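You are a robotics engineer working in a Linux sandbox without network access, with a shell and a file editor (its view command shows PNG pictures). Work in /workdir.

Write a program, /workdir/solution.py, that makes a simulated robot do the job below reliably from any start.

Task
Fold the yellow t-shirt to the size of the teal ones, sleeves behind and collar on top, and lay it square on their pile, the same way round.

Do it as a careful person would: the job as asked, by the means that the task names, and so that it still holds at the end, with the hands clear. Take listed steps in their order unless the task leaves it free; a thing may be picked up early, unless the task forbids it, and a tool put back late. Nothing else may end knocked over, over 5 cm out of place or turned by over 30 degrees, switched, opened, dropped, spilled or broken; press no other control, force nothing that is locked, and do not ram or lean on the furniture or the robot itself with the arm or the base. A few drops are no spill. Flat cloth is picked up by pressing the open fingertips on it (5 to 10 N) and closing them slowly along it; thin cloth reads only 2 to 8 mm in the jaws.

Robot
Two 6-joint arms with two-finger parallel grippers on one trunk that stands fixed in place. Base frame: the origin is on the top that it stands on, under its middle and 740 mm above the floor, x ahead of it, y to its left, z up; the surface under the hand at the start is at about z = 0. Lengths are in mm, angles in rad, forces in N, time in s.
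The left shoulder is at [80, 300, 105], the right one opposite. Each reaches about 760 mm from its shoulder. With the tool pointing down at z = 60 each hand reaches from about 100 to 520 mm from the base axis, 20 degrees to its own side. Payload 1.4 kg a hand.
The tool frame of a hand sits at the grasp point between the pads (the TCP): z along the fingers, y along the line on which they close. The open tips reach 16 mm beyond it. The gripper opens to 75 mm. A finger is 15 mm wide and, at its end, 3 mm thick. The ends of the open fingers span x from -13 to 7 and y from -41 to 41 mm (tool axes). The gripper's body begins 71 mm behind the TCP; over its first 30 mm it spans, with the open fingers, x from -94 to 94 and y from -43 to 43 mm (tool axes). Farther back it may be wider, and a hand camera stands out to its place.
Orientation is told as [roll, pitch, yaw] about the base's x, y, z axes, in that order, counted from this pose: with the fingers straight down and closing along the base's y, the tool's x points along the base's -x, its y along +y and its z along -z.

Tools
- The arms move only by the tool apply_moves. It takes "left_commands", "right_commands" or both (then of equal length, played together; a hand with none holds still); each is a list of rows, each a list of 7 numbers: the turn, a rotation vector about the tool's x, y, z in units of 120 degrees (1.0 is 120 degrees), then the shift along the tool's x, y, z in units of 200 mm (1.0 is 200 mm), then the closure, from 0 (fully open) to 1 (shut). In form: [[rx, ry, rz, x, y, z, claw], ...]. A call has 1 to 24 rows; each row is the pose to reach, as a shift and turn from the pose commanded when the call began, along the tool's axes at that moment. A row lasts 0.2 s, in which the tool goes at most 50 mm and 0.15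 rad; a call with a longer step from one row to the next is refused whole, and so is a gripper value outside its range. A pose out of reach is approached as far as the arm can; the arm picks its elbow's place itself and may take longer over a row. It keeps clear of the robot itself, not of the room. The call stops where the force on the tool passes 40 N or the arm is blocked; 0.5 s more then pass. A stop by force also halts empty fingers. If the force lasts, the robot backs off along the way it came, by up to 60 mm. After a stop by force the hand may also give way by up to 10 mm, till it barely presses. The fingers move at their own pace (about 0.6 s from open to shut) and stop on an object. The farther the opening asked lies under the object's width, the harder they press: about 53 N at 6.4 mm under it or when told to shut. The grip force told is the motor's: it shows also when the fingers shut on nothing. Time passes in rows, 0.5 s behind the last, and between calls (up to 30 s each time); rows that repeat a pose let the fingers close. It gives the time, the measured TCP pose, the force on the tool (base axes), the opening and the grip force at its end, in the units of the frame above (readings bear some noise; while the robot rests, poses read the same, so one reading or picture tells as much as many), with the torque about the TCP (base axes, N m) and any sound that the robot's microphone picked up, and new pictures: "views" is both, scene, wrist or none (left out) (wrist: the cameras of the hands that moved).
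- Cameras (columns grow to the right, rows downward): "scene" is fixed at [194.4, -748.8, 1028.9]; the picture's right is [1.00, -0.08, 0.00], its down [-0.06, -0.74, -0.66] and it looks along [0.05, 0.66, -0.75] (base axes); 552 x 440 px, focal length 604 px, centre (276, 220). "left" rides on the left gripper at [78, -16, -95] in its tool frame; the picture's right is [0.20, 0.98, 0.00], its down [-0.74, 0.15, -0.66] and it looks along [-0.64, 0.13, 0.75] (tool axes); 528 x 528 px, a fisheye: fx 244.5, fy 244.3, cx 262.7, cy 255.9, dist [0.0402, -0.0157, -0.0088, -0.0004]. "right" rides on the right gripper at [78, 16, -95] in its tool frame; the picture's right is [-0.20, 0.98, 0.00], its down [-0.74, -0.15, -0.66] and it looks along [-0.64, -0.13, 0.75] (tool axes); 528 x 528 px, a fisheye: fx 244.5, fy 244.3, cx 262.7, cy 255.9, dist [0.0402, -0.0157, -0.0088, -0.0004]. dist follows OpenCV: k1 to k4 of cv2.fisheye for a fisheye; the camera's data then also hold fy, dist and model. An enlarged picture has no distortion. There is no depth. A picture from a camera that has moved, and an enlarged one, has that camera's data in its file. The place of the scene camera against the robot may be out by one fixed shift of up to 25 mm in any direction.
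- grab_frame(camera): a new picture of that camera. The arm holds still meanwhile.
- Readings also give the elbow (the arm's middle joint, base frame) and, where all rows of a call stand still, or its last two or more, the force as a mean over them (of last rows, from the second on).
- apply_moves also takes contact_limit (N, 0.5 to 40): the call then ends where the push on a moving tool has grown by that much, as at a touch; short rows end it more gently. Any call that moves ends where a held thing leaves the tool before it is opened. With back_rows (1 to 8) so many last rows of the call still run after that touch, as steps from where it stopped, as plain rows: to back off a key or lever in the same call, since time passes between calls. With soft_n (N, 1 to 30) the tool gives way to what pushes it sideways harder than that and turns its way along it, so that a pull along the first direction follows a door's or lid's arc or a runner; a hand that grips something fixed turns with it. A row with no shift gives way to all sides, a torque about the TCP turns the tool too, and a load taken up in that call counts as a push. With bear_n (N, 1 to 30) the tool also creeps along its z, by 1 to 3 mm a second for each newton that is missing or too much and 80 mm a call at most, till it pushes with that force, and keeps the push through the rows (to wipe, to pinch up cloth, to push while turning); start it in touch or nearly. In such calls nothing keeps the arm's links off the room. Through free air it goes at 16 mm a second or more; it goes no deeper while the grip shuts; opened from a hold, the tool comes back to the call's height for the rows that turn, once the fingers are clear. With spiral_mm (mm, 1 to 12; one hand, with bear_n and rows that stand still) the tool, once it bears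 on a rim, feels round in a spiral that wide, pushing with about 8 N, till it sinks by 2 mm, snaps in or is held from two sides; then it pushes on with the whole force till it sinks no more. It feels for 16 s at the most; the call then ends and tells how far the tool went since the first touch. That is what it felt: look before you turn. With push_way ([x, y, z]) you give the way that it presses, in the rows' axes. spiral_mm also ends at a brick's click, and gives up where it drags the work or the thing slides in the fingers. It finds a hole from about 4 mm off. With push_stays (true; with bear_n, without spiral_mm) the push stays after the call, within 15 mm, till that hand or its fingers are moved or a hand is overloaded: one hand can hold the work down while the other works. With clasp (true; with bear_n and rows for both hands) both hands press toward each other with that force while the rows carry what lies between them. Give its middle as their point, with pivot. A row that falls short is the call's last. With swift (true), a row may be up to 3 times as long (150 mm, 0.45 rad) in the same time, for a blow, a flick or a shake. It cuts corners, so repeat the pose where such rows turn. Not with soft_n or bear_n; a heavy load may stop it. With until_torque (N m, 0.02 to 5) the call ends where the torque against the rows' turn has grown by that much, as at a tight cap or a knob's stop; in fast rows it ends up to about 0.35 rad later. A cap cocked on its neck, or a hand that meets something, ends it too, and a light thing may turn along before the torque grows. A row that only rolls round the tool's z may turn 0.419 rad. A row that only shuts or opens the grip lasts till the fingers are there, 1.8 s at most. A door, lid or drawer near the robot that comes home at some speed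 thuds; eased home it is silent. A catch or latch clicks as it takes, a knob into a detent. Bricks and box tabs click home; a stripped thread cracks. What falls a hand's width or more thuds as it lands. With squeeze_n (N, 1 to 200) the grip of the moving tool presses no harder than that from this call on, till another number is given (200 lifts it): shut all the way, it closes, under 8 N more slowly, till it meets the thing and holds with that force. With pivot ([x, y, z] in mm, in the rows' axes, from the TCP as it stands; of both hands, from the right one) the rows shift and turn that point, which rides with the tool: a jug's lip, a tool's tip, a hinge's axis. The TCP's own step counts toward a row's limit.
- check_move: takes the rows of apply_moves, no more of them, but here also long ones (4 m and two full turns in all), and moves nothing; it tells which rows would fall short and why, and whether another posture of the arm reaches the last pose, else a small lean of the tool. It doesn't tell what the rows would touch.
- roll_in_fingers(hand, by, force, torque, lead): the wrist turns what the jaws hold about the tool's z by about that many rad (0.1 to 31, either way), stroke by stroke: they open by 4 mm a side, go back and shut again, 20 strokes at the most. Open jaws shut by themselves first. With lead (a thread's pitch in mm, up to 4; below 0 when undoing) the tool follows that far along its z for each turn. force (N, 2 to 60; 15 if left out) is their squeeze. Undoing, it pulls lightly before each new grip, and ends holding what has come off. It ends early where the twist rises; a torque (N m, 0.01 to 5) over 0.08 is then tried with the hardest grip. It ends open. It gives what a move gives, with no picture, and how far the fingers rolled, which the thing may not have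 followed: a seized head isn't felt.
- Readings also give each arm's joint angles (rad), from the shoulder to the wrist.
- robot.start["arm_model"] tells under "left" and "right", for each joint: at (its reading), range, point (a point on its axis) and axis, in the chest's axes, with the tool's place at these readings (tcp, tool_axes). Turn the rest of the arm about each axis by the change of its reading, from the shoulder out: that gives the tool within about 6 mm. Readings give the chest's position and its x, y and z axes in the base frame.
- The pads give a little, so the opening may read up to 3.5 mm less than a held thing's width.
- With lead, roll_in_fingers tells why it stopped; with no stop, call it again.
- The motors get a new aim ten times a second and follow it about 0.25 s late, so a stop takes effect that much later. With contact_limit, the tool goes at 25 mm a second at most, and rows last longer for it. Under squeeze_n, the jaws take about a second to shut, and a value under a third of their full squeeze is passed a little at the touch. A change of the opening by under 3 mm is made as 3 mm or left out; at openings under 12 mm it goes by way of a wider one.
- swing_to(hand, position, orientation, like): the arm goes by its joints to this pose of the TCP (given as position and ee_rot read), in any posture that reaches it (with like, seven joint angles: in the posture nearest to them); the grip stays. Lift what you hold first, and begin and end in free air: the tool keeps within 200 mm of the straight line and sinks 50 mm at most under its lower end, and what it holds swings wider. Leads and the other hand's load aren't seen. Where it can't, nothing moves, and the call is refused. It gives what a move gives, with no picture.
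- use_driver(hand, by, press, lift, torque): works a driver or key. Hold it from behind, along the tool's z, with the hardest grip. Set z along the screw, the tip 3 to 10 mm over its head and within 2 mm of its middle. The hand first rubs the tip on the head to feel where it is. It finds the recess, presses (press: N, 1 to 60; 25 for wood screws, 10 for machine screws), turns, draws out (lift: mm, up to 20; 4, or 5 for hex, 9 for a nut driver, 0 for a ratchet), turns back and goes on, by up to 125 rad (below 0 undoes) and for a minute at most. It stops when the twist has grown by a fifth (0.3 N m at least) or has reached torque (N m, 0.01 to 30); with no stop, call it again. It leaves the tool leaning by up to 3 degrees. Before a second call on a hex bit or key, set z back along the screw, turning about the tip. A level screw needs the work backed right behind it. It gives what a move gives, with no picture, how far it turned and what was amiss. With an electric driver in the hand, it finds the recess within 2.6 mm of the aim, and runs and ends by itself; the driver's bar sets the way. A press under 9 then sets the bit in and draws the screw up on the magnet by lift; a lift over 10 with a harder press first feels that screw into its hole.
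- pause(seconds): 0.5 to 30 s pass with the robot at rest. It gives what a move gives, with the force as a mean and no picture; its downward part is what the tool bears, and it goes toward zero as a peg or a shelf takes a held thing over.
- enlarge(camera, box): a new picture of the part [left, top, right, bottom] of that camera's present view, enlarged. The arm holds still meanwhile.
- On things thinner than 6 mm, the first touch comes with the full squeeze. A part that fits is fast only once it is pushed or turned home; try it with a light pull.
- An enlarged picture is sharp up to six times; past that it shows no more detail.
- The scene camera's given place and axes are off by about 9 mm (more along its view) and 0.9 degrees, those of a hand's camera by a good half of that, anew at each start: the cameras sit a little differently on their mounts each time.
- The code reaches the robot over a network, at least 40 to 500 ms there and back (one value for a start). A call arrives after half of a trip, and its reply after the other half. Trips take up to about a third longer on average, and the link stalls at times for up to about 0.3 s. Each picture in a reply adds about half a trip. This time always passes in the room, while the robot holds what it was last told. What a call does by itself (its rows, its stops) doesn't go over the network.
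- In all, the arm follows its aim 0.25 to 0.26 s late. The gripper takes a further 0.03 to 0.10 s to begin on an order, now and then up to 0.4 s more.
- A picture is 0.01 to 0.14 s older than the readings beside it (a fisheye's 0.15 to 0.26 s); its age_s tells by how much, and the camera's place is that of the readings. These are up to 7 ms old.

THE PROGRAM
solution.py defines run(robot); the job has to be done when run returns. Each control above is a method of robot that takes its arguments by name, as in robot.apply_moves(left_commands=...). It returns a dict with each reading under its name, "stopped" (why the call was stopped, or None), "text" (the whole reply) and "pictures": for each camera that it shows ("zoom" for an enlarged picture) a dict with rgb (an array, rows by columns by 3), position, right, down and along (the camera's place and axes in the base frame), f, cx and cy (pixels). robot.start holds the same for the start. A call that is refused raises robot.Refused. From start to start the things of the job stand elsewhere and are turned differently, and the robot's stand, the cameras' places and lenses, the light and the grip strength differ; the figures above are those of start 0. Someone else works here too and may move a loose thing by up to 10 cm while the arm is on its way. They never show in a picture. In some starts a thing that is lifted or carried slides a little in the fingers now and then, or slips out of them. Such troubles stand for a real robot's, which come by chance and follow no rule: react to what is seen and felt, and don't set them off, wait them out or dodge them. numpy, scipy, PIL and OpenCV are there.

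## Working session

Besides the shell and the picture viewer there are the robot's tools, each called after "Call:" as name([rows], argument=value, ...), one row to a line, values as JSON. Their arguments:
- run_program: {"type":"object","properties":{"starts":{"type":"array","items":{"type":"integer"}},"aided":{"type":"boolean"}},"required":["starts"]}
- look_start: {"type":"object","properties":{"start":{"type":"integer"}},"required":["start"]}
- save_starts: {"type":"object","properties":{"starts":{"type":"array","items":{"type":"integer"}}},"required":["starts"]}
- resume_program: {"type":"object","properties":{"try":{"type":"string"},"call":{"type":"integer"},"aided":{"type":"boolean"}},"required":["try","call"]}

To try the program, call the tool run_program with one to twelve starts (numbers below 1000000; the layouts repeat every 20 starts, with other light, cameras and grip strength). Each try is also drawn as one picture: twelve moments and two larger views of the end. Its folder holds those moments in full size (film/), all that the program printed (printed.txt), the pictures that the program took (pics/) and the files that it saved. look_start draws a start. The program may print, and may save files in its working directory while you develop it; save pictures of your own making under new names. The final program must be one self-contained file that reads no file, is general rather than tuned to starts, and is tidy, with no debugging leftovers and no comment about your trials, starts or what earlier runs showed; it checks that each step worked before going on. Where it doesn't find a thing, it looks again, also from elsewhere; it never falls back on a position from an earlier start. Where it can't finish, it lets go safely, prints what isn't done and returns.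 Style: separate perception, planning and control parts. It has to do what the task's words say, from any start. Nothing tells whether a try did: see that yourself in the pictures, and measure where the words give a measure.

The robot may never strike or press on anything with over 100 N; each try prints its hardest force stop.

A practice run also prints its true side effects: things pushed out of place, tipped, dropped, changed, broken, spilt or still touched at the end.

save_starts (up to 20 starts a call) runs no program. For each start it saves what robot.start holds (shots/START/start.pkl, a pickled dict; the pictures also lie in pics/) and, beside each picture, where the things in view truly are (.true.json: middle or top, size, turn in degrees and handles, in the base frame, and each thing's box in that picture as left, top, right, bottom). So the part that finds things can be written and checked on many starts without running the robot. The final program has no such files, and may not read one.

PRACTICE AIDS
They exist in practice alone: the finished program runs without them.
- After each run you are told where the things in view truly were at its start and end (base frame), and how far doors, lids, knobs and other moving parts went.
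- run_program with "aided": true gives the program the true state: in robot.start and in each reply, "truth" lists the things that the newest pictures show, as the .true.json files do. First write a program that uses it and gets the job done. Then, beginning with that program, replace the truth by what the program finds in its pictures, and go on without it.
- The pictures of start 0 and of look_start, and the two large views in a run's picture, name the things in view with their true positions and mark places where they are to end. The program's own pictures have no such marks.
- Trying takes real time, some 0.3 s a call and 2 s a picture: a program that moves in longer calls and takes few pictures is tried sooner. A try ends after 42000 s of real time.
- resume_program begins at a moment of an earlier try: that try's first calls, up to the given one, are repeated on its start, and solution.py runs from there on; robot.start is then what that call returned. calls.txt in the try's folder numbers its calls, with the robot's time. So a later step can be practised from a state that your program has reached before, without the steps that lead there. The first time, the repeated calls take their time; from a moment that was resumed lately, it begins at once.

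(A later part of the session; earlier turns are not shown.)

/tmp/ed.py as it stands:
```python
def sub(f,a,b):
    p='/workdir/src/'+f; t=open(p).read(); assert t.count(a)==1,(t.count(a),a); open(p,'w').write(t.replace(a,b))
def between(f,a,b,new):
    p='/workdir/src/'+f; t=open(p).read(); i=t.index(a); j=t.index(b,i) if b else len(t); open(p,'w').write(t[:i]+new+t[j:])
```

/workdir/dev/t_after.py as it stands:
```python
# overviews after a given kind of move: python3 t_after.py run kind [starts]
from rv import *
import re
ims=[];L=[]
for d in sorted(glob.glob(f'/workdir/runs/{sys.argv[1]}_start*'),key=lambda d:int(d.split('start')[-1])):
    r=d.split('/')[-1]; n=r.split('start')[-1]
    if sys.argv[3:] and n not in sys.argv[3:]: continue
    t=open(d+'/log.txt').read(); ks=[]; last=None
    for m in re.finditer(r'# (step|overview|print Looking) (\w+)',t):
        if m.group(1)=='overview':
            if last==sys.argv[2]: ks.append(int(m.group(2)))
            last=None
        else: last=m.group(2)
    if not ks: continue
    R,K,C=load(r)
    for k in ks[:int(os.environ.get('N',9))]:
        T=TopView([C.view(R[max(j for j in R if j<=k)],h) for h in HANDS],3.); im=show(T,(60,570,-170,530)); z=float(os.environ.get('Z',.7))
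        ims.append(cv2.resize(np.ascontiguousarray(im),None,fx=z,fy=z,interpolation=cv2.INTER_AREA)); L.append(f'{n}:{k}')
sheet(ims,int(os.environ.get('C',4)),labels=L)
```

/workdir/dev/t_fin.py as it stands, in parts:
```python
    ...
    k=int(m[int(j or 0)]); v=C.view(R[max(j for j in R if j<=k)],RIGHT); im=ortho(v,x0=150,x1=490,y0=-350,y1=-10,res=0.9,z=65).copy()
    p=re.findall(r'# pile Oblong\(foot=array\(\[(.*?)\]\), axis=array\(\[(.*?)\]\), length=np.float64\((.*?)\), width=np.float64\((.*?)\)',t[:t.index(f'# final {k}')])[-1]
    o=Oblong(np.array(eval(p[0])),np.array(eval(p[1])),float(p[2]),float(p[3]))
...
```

View /tmp/v.png

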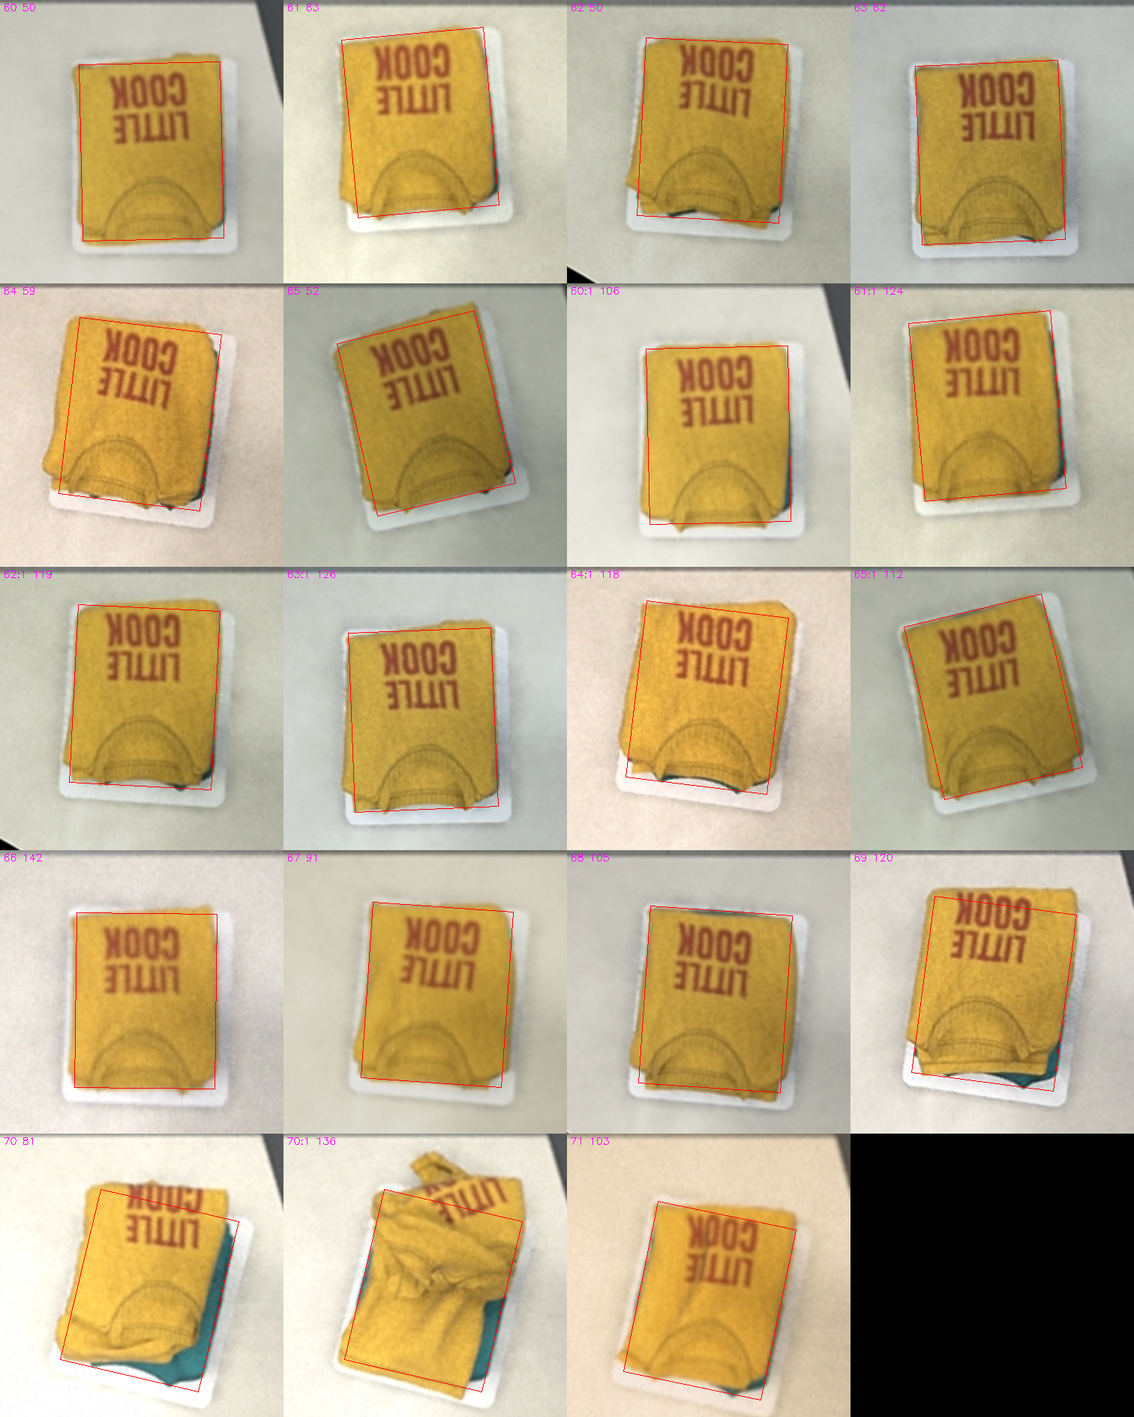

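```bash
cd /workdir/dev; for n in 60 69 70; do echo == $n; grep -A12 -B30 "step stack" ../runs/015_start$n/log.txt | grep -E "Half|step stack" | sed -E 's/np.float64//g; s/array//g; s/([0-9]\.[0-9])[0-9]{4,}/\1/g' | cut -c1-200;  grep -A12 "step stack" ../runs/015_start$n/log.txt | grep "# at" | cut -c8-; done; Z=1.1 C=4 python3 t_after.py 015 halve 69 70 71
```

```text
== 60
   # overview 40 area 79487 print 1.04 Half(foot=([231.95, 222.75]), axis=([ 0.94, -0.35]), length=(215.5), width=318.0, hem=(217.2))
   # step stack cost 1.5 gap 32/31 l [209. 138.] swerve 0.30 r [375.  71.] swerve 0.00
   # overview 96 area 79639 print 0.98 Half(foot=([228.02, 225.02]), axis=([ 0.93, -0.38]), length=(214.2), width=312.0, hem=(205.7))
   # step stack cost 1.3 gap 34/30 l [203. 141.] swerve 0.30 r [366.  69.] swerve 0.00
 l tip [208. 140.  50.] err [-1.  1.  1.] w 48.0 r tip [377.  70.  49.] err [ 2. -0.  0.] w 48.0
 l tip [208. 130.   6.] err [ 12. -22.  14.] w 4.8 r tip [374.  69.   6.] err [ 8.  8. 25.] w 6.4
 l tip [302. 192. 320.] err [ 1. -2. -1.] w 4.6 r tip [357.  28. 317.] err [-2.  3. -4.] w 5.9
 l tip [ 392. -101.  360.] err [-8. -3. -2.] w 4.5 r tip [ 224. -103.  359.] err [ 3. -1. -3.] w 5.7
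 l tip [ 399. -283.  223.] err [-5.  1. -3.] w 4.5 r tip [ 229. -290.  229.] err [ 3. -1.  4.] w 5.7
 l tip [ 398. -109.   73.] err [-2. -3.  7.] w 4.4 r tip [ 221. -125.   66.] err [-0. -1.  0.] w 5.7
 l tip [205. 140.  54.] err [ 2. -2.  5.] w 48.0 r tip [366.  71.  47.] err [ 1.  2. -2.] w 48.1
 l tip [202. 134.   6.] err [ 12. -21.  14.] w 4.8 r tip [365.  70.   7.] err [ 8. 10. 25.] w 7.4
 l tip [301. 192. 321.] err [ 0. -2. -1.] w 4.4 r tip [358.  31. 317.] err [-1.  5. -5.] w 4.9
 l tip [391. -98. 364.] err [-7.  1.  2.] w 4.2 r tip [ 225. -101.  360.] err [ 4.  1. -2.] w 4.8
 l tip [ 398. -286.  229.] err [-4. -1.  3.] w 4.2 r tip [ 230. -289.  227.] err [ 6. -1.  1.] w 4.7
 l tip [ 396. -110.   69.] err [-2. -4.  3.] w 4.0 r tip [ 224. -122.   67.] err [2. 1. 1.] w 4.6
== 69
   # overview 110 area 78745 print 1.15 Half(foot=([237.16, 220.48]), axis=([ 0.96, -0.29]), length=(206.1), width=312.0, hem=(232.0))
   # step stack cost 2.0 gap 33/29 l [220. 134.] swerve 0.00 r [380.  76.] swerve -0.00
 l tip [220. 135.  52.] err [1. 1. 3.] w 48.5 r tip [382.  75.  50.] err [ 2. -1.  1.] w 47.8
 l tip [222. 132.   6.] err [ 19. -20.  18.] w 4.3 r tip [379.  72.   8.] err [ 9.  5. 28.] w 5.5
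 l tip [303. 187. 320.] err [ 0. -3. -2.] w 4.1 r tip [355.  32. 321.] err [-2.  2. -1.] w 4.6
 l tip [ 421. -108.  361.] err [-8. -2. -3.] w 3.8 r tip [263. -88. 360.] err [ 2. -3. -3.] w 4.1
 l tip [ 402. -289.  226.] err [-4.  1. -2.] w 3.8 r tip [ 241. -268.  227.] err [ 3.  1. -0.] w 3.8
 l tip [ 425. -118.   70.] err [-3. -6.  4.] w 3.8 r tip [ 261. -104.   67.] err [ 2. -1.  1.] w 3.8
== 70
   # overview 71 area 75827 print 1.05 Half(foot=([243.87, 215.69]), axis=([ 0.96, -0.27]), length=(200.5), width=252.0, hem=(228.2))
   # step stack cost 2.9 gap 31/31 l [228. 129.] swerve -0.00 r [385.  80.] swerve 0.00
   # overview 126 area 73331 print 1.05 Half(foot=([223.52, 191.91]), axis=([ 0.96, -0.29]), length=(210.2), width=292.0, hem=(220.2))
   # step stack cost 7.3 gap 17/7 l [206. 106.] swerve 0.30 r [371.  50.] swerve 0.00
 l tip [226. 130.  50.] err [-2.  1.  1.] w 47.6 r tip [394.  90.  49.] err [ 8. 10. -0.] w 48.1
 l tip [230. 129.   7.] err [ 18. -18.  19.] w 4.7 r tip [383.  73.   6.] err [ 5.  2. 26.] w 3.4
 l tip [302. 187. 321.] err [-2. -0. -1.] w 4.4 r tip [354.  35. 318.] err [-2.  3. -4.] w 3.1
 l tip [ 412. -123.  356.] err [-6.  1. -7.] w 4.2 r tip [261. -87. 362.] err [ 2. -0. -1.] w 3.1
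 l tip [ 375. -304.  219.] err [-1.  1. -8.] w 4.2 r tip [ 223. -267.  231.] err [7. 1. 4.] w 3.1
 l tip [ 413. -140.   73.] err [-3. -9.  7.] w 3.9 r tip [ 253. -107.   68.] err [-1. -2.  2.] w 3.1
 l tip [208. 107.  53.] err [2. 1. 4.] w 48.1 r tip [369.  49.  53.] err [-2. -1.  4.] w 47.6
 l tip [206.  97.   7.] err [ 11. -21.  14.] w 3.9 r tip [368.  46.   6.] err [ 2.  4. 22.] w 3.1
 l tip [302. 191. 321.] err [ 0. -1. -0.] w 3.4 r tip [356.  30. 317.] err [-2.  2. -4.] w 3.1
 l tip [ 409. -124.  355.] err [-5. -1. -8.] w 3.4 r tip [251. -83. 360.] err [ 6.  0. -2.] w 2.9
 l tip [ 369. -304.  228.] err [-2.  0.  2.] w 3.4 r tip [ 208. -265.  228.] err [ 5. -0.  1.] w 2.9
 l tip [ 409. -137.   73.] err [-4. -7.  7.] w 3.4 r tip [ 243. -104.   66.] err [ 2. -2.  0.] w 2.9
```

View /tmp/v.png

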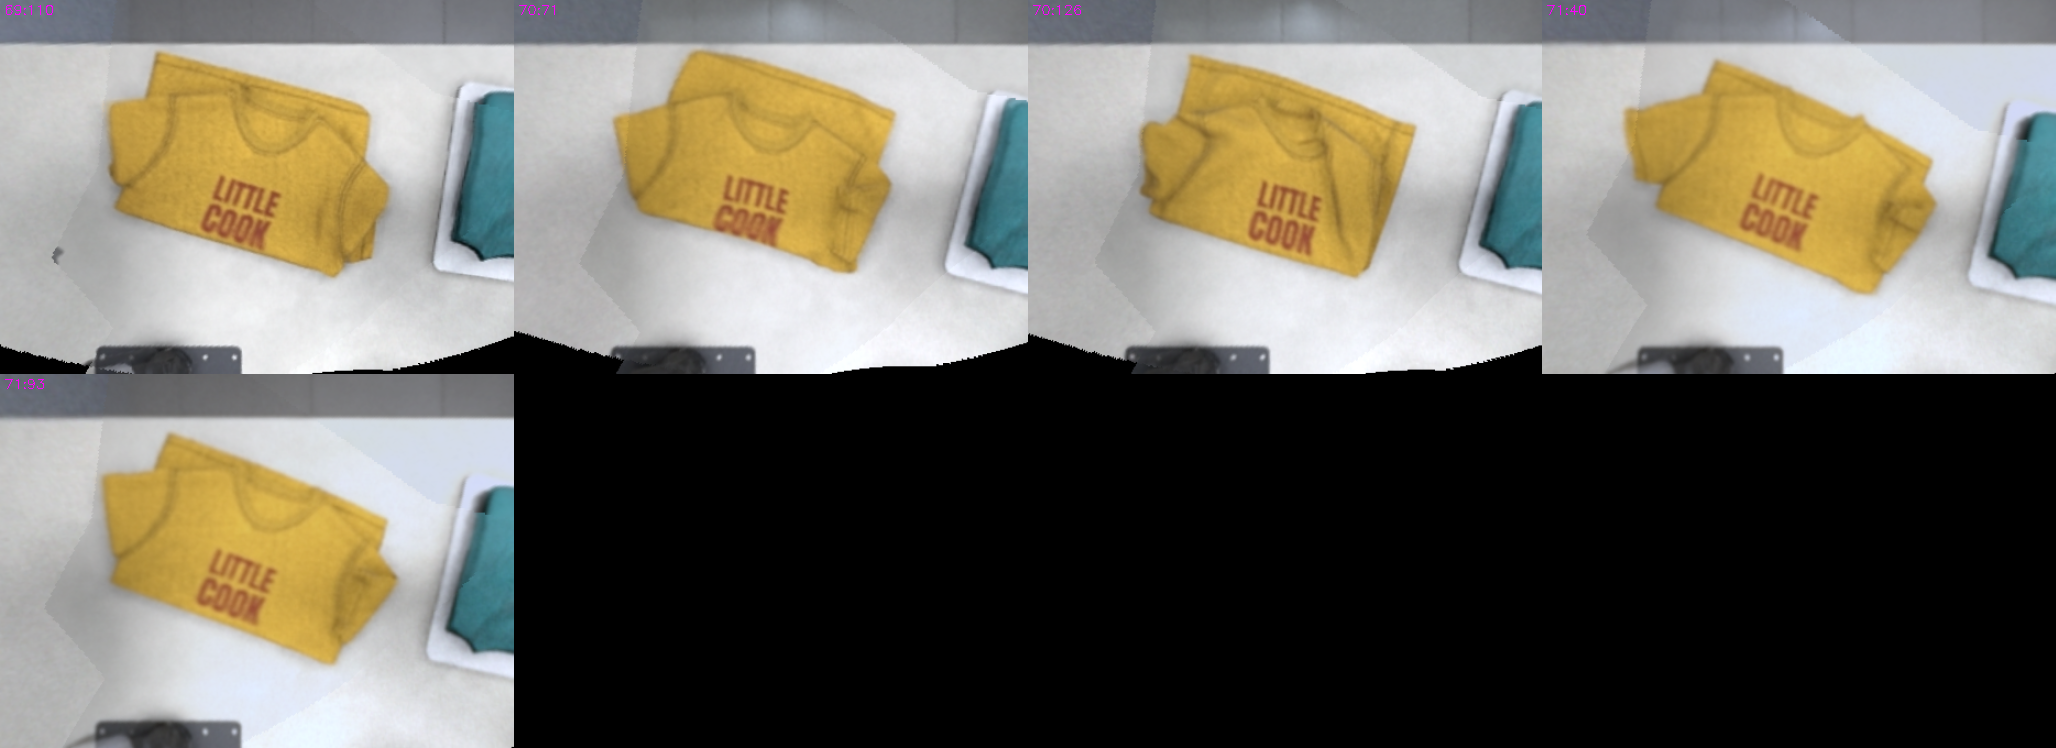

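```bash
cd /workdir; wc -l src/*.py; cat dev/mk.sh; cat dev/e8.py; ls /tmp/ed.py; ls runs | tail -30
```

```text
  227 src/a_geom.py
  259 src/b_calib.py
  289 src/c_percept.py
  258 src/e_motion.py
  194 src/f_plan.py
  138 src/g_control.py
  139 src/h_skills.py
   90 src/i_job.py
 1594 total
#!/bin/sh
cd /workdir; python3 dev/build.py solution.py a_geom.py b_calib.py c_percept.py e_motion.py f_plan.py g_control.py h_skills.py i_job.py "$@"


VARIANTS = {60 + k: dict(STACK_OUT=(0.0, (5.0, 9.0)[k % 2])) for k in range(12)}
DROPS = {68: (SPREAD, 4, LEFT), 69: (FLATTEN, 1, RIGHT), 70: (HALVE, 1, LEFT), 71: (STACK, 3, RIGHT)}


def experiment(bot, wrap_method):
    Job.ROUNDS, Job.ROUNDS_TO_REFOLD = 16, 7
    n = start_number(); state = dict(kind=None, count=0, done=False)
    if n <= 65: FORCED.append("it is a test")
    wrap_method(Job, "approach", after=lambda J, r, top: state.update(kind=r[0].kind, count=0))
    def drop(S, course, fault):
        if n in DROPS and not state["done"] and fault.startswith("lost"):
            state["count"] += 1
            if (state["kind"], state["count"]) == DROPS[n][:2]:
                state["done"] = True; hand = DROPS[n][2]; A = S.arms
                for opening in 25.0, 0.0:
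                    A.travel({hand: A.aims()[hand]}, pace=1, opening=opening); A.wait(4)
                A.send()
    wrap_method(Skills, "_check_hold", before=drop)
    if n in (66, 67):
        old = moves_for
        def moves(top, last, pile, edge):
            for move in old(top, last, pile, edge):
                if state["kind"] or (move.kind == DRAG and HANDS[n - 66] in move.swerves): yield move
        globals()["moves_for"] = moves
/tmp/ed.py
013_start42
013_start43
013_start44
013_start45
013_start46
013_start47
014_start48
014_start49
014_start50
014_start51
014_start52
014_start53
014_start54
014_start55
014_start56
014_start57
014_start58
014_start59
015_start60
015_start61
015_start62
015_start63
015_start64
015_start65
015_start66
015_start67
015_start68
015_start69
015_start70
015_start71
```

```bash
cd /workdir; cat src/i_job.py; cat src/f_plan.py
```

```text
# --------------------------------------------------------------------------------------
# The job
# --------------------------------------------------------------------------------------

class Job:
    """Looks, makes the move that fits what it sees, and looks again, till the shirt lies neatly on the pile."""

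    ROUNDS = 22
    ROUNDS_TO_REFOLD = 9

    def __init__(self, robot):
        self.skills = Skills(robot)
        self.last = None  # the move that left the shirt as it lies, if that is known
        self.pile = None
        self.changes = 0  # how often in a row the shirt seemed to have been moved

    def do(self):
        """Returns the faults that the shirt on the pile still has; raises Trouble if it does not get there."""
        if not any(self.skills.calibrate() > 0.6 for _ in range(3)):
            raise Hopeless("the cameras could not be calibrated")
        for rounds_left in range(self.ROUNDS, -1, -1):
            try:
                top = None
                if self.last and self.last.kind == STACK:
                    top = TopView(self.skills.look(PILE_VIEW)[1:], PILE_TOP + PACKET_RISE)
                    faults = faults_of(top, self.pile)
                    if not faults or rounds_left < self.ROUNDS_TO_REFOLD:
                        return faults
                    print("Folding the shirt again, as", " and ".join(faults))
                elif self.last is None or self.last.kind == HALVE:
                    self.find_pile()
                if rounds_left:
                    self.make_move(top if top and top.shirt else self.find_shirt())
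            except Hopeless:
                raise
            except Trouble as trouble:
                print("Looking again, as", trouble)
                self.skills.let_go()
        raise Hopeless("too many moves went wrong")

    def find_pile(self):
        for posture in PILE_VIEW, OTHER_VIEW, SHIRT_VIEW:
            for view in reversed(self.skills.look(posture)):
                if pile := pile_of(TopView([view], PILE_TOP - 3).pile):
                    self.pile = pile
                    return
        if self.pile is None:
            raise Hopeless("the pile is not to be seen")

    def find_shirt(self):
        for posture in SHIRT_VIEW, PILE_VIEW, OTHER_VIEW:
            views = self.skills.look(posture)
            top = TopView(views, 3.0) if self.last else TopView(views, 0.0, strict=True)
            if top.shirt:
                return top
        raise Hopeless("the shirt is not to be seen")

    def approach(self, top):
        """Goes to the start of the best move that the arms can make; returns it and its course."""
        for move in moves_for(top, self.last, self.pile, self.skills.calibration.table_edge[0]):
            with suppress(OutOfReach):
                course = Course(self.skills.kinematics, move.stations, self.pile, move.swerves)
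                while hands := self.skills.approach(course, move.opening):
                    course.rule_out(hands)
                return move, course
        raise Hopeless("the hands cannot take the shirt as it lies")

    def make_move(self, top):
        move, course = self.approach(top)
        skills, grip = self.skills, move.stations[0]
        now = TopView(skills.hover(course), top.z)
        if self.changes < 2 and now.change_since(top, [grip.end(hand) for hand in course.hands]) > 400:
            self.changes += 1
            raise Trouble("the shirt has been moved")
        self.changes = 0
        skills.pinch(course, move.closing_rows)
        self.last = None
        skills.carry(course)
        self.last = move


def run(robot):
    job = Job(robot)
    try:
        faults = job.do()
    except Trouble as trouble:
        job.skills.let_go()
        print(f"Not done: the shirt is not folded on the pile, as {trouble}.")
    else:
        print(f"Not done: the shirt is on the pile, but {' and '.join(faults)}." if faults else "Done.")
# --------------------------------------------------------------------------------------
# Planning: the moves of the fold, as stations of the bar between the hands
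# --------------------------------------------------------------------------------------

DRAG, SPREAD, TURN, FLATTEN, HALVE, STACK, UNFOLD = "drag", "spread", "turn", "flatten", "halve", "stack", "unfold"
EITHER_WAY = dict.fromkeys(HANDS, either_face(0.0, 0.3, -0.3, 0.6, -0.6))
TOWARD_CORNERS = dict.fromkeys(HANDS, either_face(0.0, -0.25, 0.3, 0.6, 0.9))
TOUCH, SKIM = 2.0, 7.0  # heights of the fingertips when pinching and when letting go
SLANT = 1.24  # the bar's heading where the flat shirt fits between the arms' feet, the pile and the table's edge
STACK_OPENING, STACK_ROWS, STACK_INSETS, STACK_RAKE = 48.0, 6, (8.0, 28.0), 0.07
STACK_TILTS, STACK_DRAG, STACK_STROKE, STACK_SLACK, FOLD_AT = (0.3, 0.15), 50.0, (45.0, 5.0), 1.0, 216.0
STACK_SKEW, STACK_OUT = 0.07, (0.0, 7.0)


@dataclass
class Move:
    """Pinching the shirt with both hands at the first station, and laying it down at the last but one.

    The way to the last station is a stroke with opened fingers, which smooths the pinched pleats."""
    kind: str
    stations: list
    axis: np.ndarray  # the way to the collar afterwards
    swerves: dict  # for each hand that takes part
    opening: float = 36.0
    closing_rows: int = 4


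def lifted(grip):
    return [grip, replace(grip, z=grip.z + 28, pace=0.5)]


def put_down(last, onward, stroke):
    return [replace(last, rest=1), replace(last, middle=last.middle + stroke * onward, pace=0.3)]


def draw_out(span, edge):
    """Hangs the shirt by its upper part and stretches it bit by bit.

    Then draws it over the table's front edge, which leaves the hem there."""
    steps = (420, 330), (420, 378), (445, 423), (470, span)
    return [*(Bar((x, 170), 360, 1.5, min(span, step), 1.0, 2) for x, step in steps),
            Bar((edge + 20, 170), 330, 1.5, span, 1.0), Bar((edge + 20, 170), 210, 1.5, span, 1.0),
            Bar((400, 180), 100, 1.5, span, 0.7), Bar((240, 195), 35, 1.47, span, 0.7),
            *put_down(Bar(np.array([175.0, 200.0]), 12, 1.45, span - 15, 0.7), direction(math.pi), 1.0)]


def trail_out(bar, leftward):
    """Lowers the hanging shirt on the free part of the table, clear of the front edge."""
    return [replace(bar, middle=np.array([x, leftward]), z=z, pace=0.8, rest=0) for x, z in ((400, bar.z), (400, 170), (260, 55))]


def drag(point, hand):
    """Brings the shirt into the reach of both hands with one of them."""
    grip = Bar(point, TOUCH, heading(point - (60, 300 if hand == LEFT else -300)), 0.0)
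    *way, last = trail_out(Bar(point, 300, 0.0 if hand == LEFT else 1.0, 0.0), 160.0)
    stations = [*lifted(grip), replace(grip, middle=(point + way[0].middle) / 2, z=250, rest=1), *way,
                *put_down(last, direction(math.pi), 1.0)]
    return Move(DRAG, stations, direction(math.pi), {hand: EITHER_WAY[hand]})


def spread(points, edge):
    """Spreads the shirt by two far corners; on a loose heap these are the cuffs."""
    grip = Bar.between(dict(zip(HANDS, points)), TOUCH)
    aloft = Bar(grip.middle + (40, 0), 200, 0.8 * grip.heading + 0.3, max(grip.span, 280), 1.0)
    return Move(SPREAD, [*lifted(grip), aloft, *draw_out(2 * SLEEVE_REACH + 21, edge)], direction(math.pi), EITHER_WAY)


def unfold(top, axis, edge):
    """Takes a badly folded shirt off the pile by its shoulders, which are found from the print."""
    chest = top.print_middle(axis) + (PRINT_DROP - 55) * axis
    left, right = (min(top.shirt.exit(chest, s * across(axis)) - 18, 115.0) for s in (1, -1))
    grip = Bar(chest + (left - right) / 2 * across(axis), PILE_TOP + 9, heading(-across(axis)), max(left + right, 120.0))
    aloft = Bar((chest + (400, 140)) / 2, 330, grip.heading, grip.span, 0.8)
    stations = [*lifted(grip), replace(grip, z=250.0), aloft, *draw_out(grip.span + 15, edge)]
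    return Move(UNFOLD, stations, direction(math.pi), EITHER_WAY)


def hem_grip(outline, hem, left_first, edge):
    """Pinch points at the hem's corners; left_first gives the left hand the corner to the left of the axis."""
    points = {}
    for hand, side in zip(HANDS, (1, -1) if left_first else (-1, 1)):
        choices = [hem.at(16 + more / 2, side * (hem.width / 2 - 15 - more)) for more in range(0, 40, 2)]
        points[hand] = next((p for p in choices if outline.depth(p) > 9 and p[0] < edge - 15), choices[-1])
    grip = Bar.between(points, TOUCH)
    return replace(grip, heading=1.5 + wrap(grip.heading - 1.5))


def turn(grip):
    """Lays the hem down a quarter turn round, where the hands can take each other's corner."""
    span, high, last, tilts = grip.span, np.array([360.0, 235.0]), -0.28, (0.0, -0.6)
    stations = [*lifted(grip), Bar((high + grip.middle) / 2, 230, grip.heading - 0.2, span, 1.0),
                Bar(high, 450, 0.7, span, 1.0, 2), Bar(high - 10, 290, 0.45, span, 1.0),
                Bar((338, 120), 120, 0.05, span, 0.8, tilts=tilts),
                *put_down(Bar(np.array([330.0, 20.0]), SKIM + 3, last, span, 0.7, tilts=tilts), -across(direction(last)), 20.0)]
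    return Move(TURN, stations, direction(last + math.pi / 2), TOWARD_CORNERS)


def flatten(grip, edge):
    """Hangs the shirt by its hem and draws it over the table's front edge till it lies flat, collar away."""
    span, axis = grip.span + 6, direction(SLANT - math.pi / 2)
    stations = [*lifted(grip), Bar((grip.middle + (400, 140)) / 2, 230, (grip.heading + 1.5) / 2, span, 1.0),
                Bar((440, 140), 470, 1.5, span, 1.0), Bar((edge + 35, 140), 440, 1.5, span, 1.0, 2),
                Bar((edge + 35, 140), 250, 1.5, span, 1.0), Bar((400, 165), 130, 1.38, span, 0.8),
                Bar((260, 210), 50, SLANT, span, 0.7),
                *put_down(Bar(np.array([166.0, 240.0]), SKIM, SLANT, grip.span, 0.6), -axis, 20.0)]
    return Move(FLATTEN, stations, axis, TOWARD_CORNERS, closing_rows=6)


def halve(shirt, edge):
    """Lifts the shirt at the waist, so that the hem's half falls behind, and draws both halves flat, collar up."""
    side, axis = shirt.width / 2 - 8, direction(SLANT - math.pi / 2)
    grip = Bar.between({LEFT: shirt.at(FOLD_AT, side), RIGHT: shirt.at(FOLD_AT, -side)}, TOUCH)
    span = grip.span + 4
    stations = [*lifted(grip), replace(grip, middle=grip.middle + (50, 0), z=200, span=span),
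                Bar((edge + 40, 150), 250, 1.55, span, 0.8, 2), Bar((edge + 40, 150), 130, 1.55, span, 0.7),
                Bar((400, 180), 60, 1.33, span, 0.7), Bar((310, 200), 30, SLANT, span, 0.6),
                *put_down(Bar(np.array([245.0, 217.0]), SKIM + 2, SLANT, grip.span, 0.6), -axis, 30.0)]
    return Move(HALVE, stations, axis, EITHER_WAY)


def stack(half, pile):
    """Hangs the halved shirt from its right side's fold line, so that this side and its sleeve fall behind.

    Then lays the left side on the pile going one way, and the middle over it coming back.
    The left hand holds the fold; the right one has a finger on each half, where the hem shows beside the shoulder."""
    width = pile.width + 5
    ends = STACK_INSETS[0], min(half.hem - 10, half.length - STACK_INSETS[1])
    grip = Bar.between({LEFT: half.at(ends[0], -width / 2 - STACK_OUT[0]), RIGHT: half.at(ends[1], -width / 2 - STACK_OUT[1])}, TOUCH + 2)
    grip.heading, grip.tilts = grip.heading % (2 * math.pi), (0.0, STACK_RAKE)
    span, along = grip.span - STACK_SLACK, (pile.length - max(half.hem, half.length)) / 2 + np.mean(ends) + 7
    hang, upright, far, near = width / 2 + SLEEVE_REACH + 2, width, width / 2 + 8, 10.5 - width / 2

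    def over(leftward, height, pace, rest=0, tilts=(0.0, 0.0), skew=0.0):
        return Bar(pile.at(along, leftward), PILE_TOP + height, heading(-pile.axis) + skew, span, pace, rest, tilts)

    stations = [*lifted(grip), Bar(grip.middle + (30, 20), 170, grip.heading - 0.2, span),
                Bar((330, 110), hang + 10, 1.9, span, 1.0, 1), Bar((330, 40), hang + PILE_TOP, 0.8, span, 1.0),
                over(far - (hang - upright) - STACK_DRAG, hang, 0.8, 3), over(far, upright, 0.5, 1),
                over((far + near) / 2, upright / 2 + 5, 0.5, 0, np.divide(STACK_TILTS, 2), STACK_SKEW / 2),
                over(near, SKIM + 8, 0.5, 1, STACK_TILTS, STACK_SKEW),
                over(near - STACK_STROKE[0], SKIM + 8 + STACK_STROKE[1], 0.3, 0, (STACK_TILTS[0], STACK_TILTS[1] - 0.25), STACK_SKEW)]
    swerves = {LEFT: either_face(0.0, 0.3, -0.3), RIGHT: either_face(0.0, -0.2)}
    return Move(STACK, stations, pile.axis, swerves, STACK_OPENING, STACK_ROWS)


def hem_moves(top, last, edge):
    """Yields the move that takes the shirt by its hem, if that shows."""
    expected = last and hem_of(top.shirt, last.axis)
    others = [hem for slack in (30.0, 50.0) for hem in hems_of(top.shirt, slack) if hem.foot[0] < edge - 8]
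    if hem := expected or next(iter(others), None):
        face_up = (last and last.kind == TURN and hem.axis @ last.axis > 0.8) or top.print_share > 0.45
        grip, crossed = (hem_grip(top.shirt, hem, left_first, edge) for left_first in (face_up, not face_up))
        if abs(grip.heading - 1.5) < 2.1:
            yield flatten(grip, edge)
        if abs(crossed.heading - 1.5) < 2.1:
            yield turn(crossed)


def sleeve_moves(outline, axis, edge):
    """Yields moves that take the shirt by what sticks out furthest to either side of its upper part."""
    along = outline.points @ axis
    usable = (outline.points[:, 0] < edge - 10) & (along > along.max() - 0.45 * SHIRT_LENGTH)
    tips = [outline.points[np.argmax(outline.points @ (0.15 * axis + side * across(axis)) + 1e3 * usable)] for side in (1, -1)]
    for inset in 16.0, 35.0:
        yield spread([tip + inset * outline.inward(tip) for tip in sorted(tips, key=lambda tip: -tip[1])], edge)


def spread_moves(outline, last, edge):
    """Yields moves that take the shirt by two far corners, but not by the two that it has just been spread by."""
    released = [last.stations[-2].end(hand) for hand in HANDS] if last and last.kind == SPREAD else None
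    for tips in outline.corners(), outline.extremes():
        points = sorted((tip + 16 * inward for tip, inward in tips if tip[0] < edge - 10), key=lambda point: -point[1])
        for pair in sorted(itertools.combinations(points, 2), key=lambda pair: -math.dist(*pair))[:5]:
            if released is None or max(map(math.dist, pair, released)) > 90:
                yield spread(pair, edge)


def moves_for(top, last, pile, edge):
    """Yields the moves that fit what is seen after the last move, those that get furthest first."""
    kind = last and last.kind
    if kind == FLATTEN and (flat := flat_of(top, last.axis)):
        yield halve(flat, edge)
    if kind == HALVE and (half := half_of(top, last.axis)):
        yield stack(half, pile)
    if kind == STACK:
        if top.print_share > 0.4:
            yield unfold(top, last.axis, edge)
    elif kind in (HALVE, UNFOLD):
        yield from sleeve_moves(top.shirt, last.axis, edge)
    elif top.shirt.area > (0.75 if kind == FLATTEN else 0.4) * SHIRT_AREA:
        yield from hem_moves(top, last, edge)
    yield from spread_moves(top.shirt, last, edge)
    for tip, inward in sorted(top.shirt.extremes(), key=lambda extreme: extreme[0][0]):
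        yield from (drag(tip + 20 * inward, hand) for hand in HANDS if tip[0] < edge)
```

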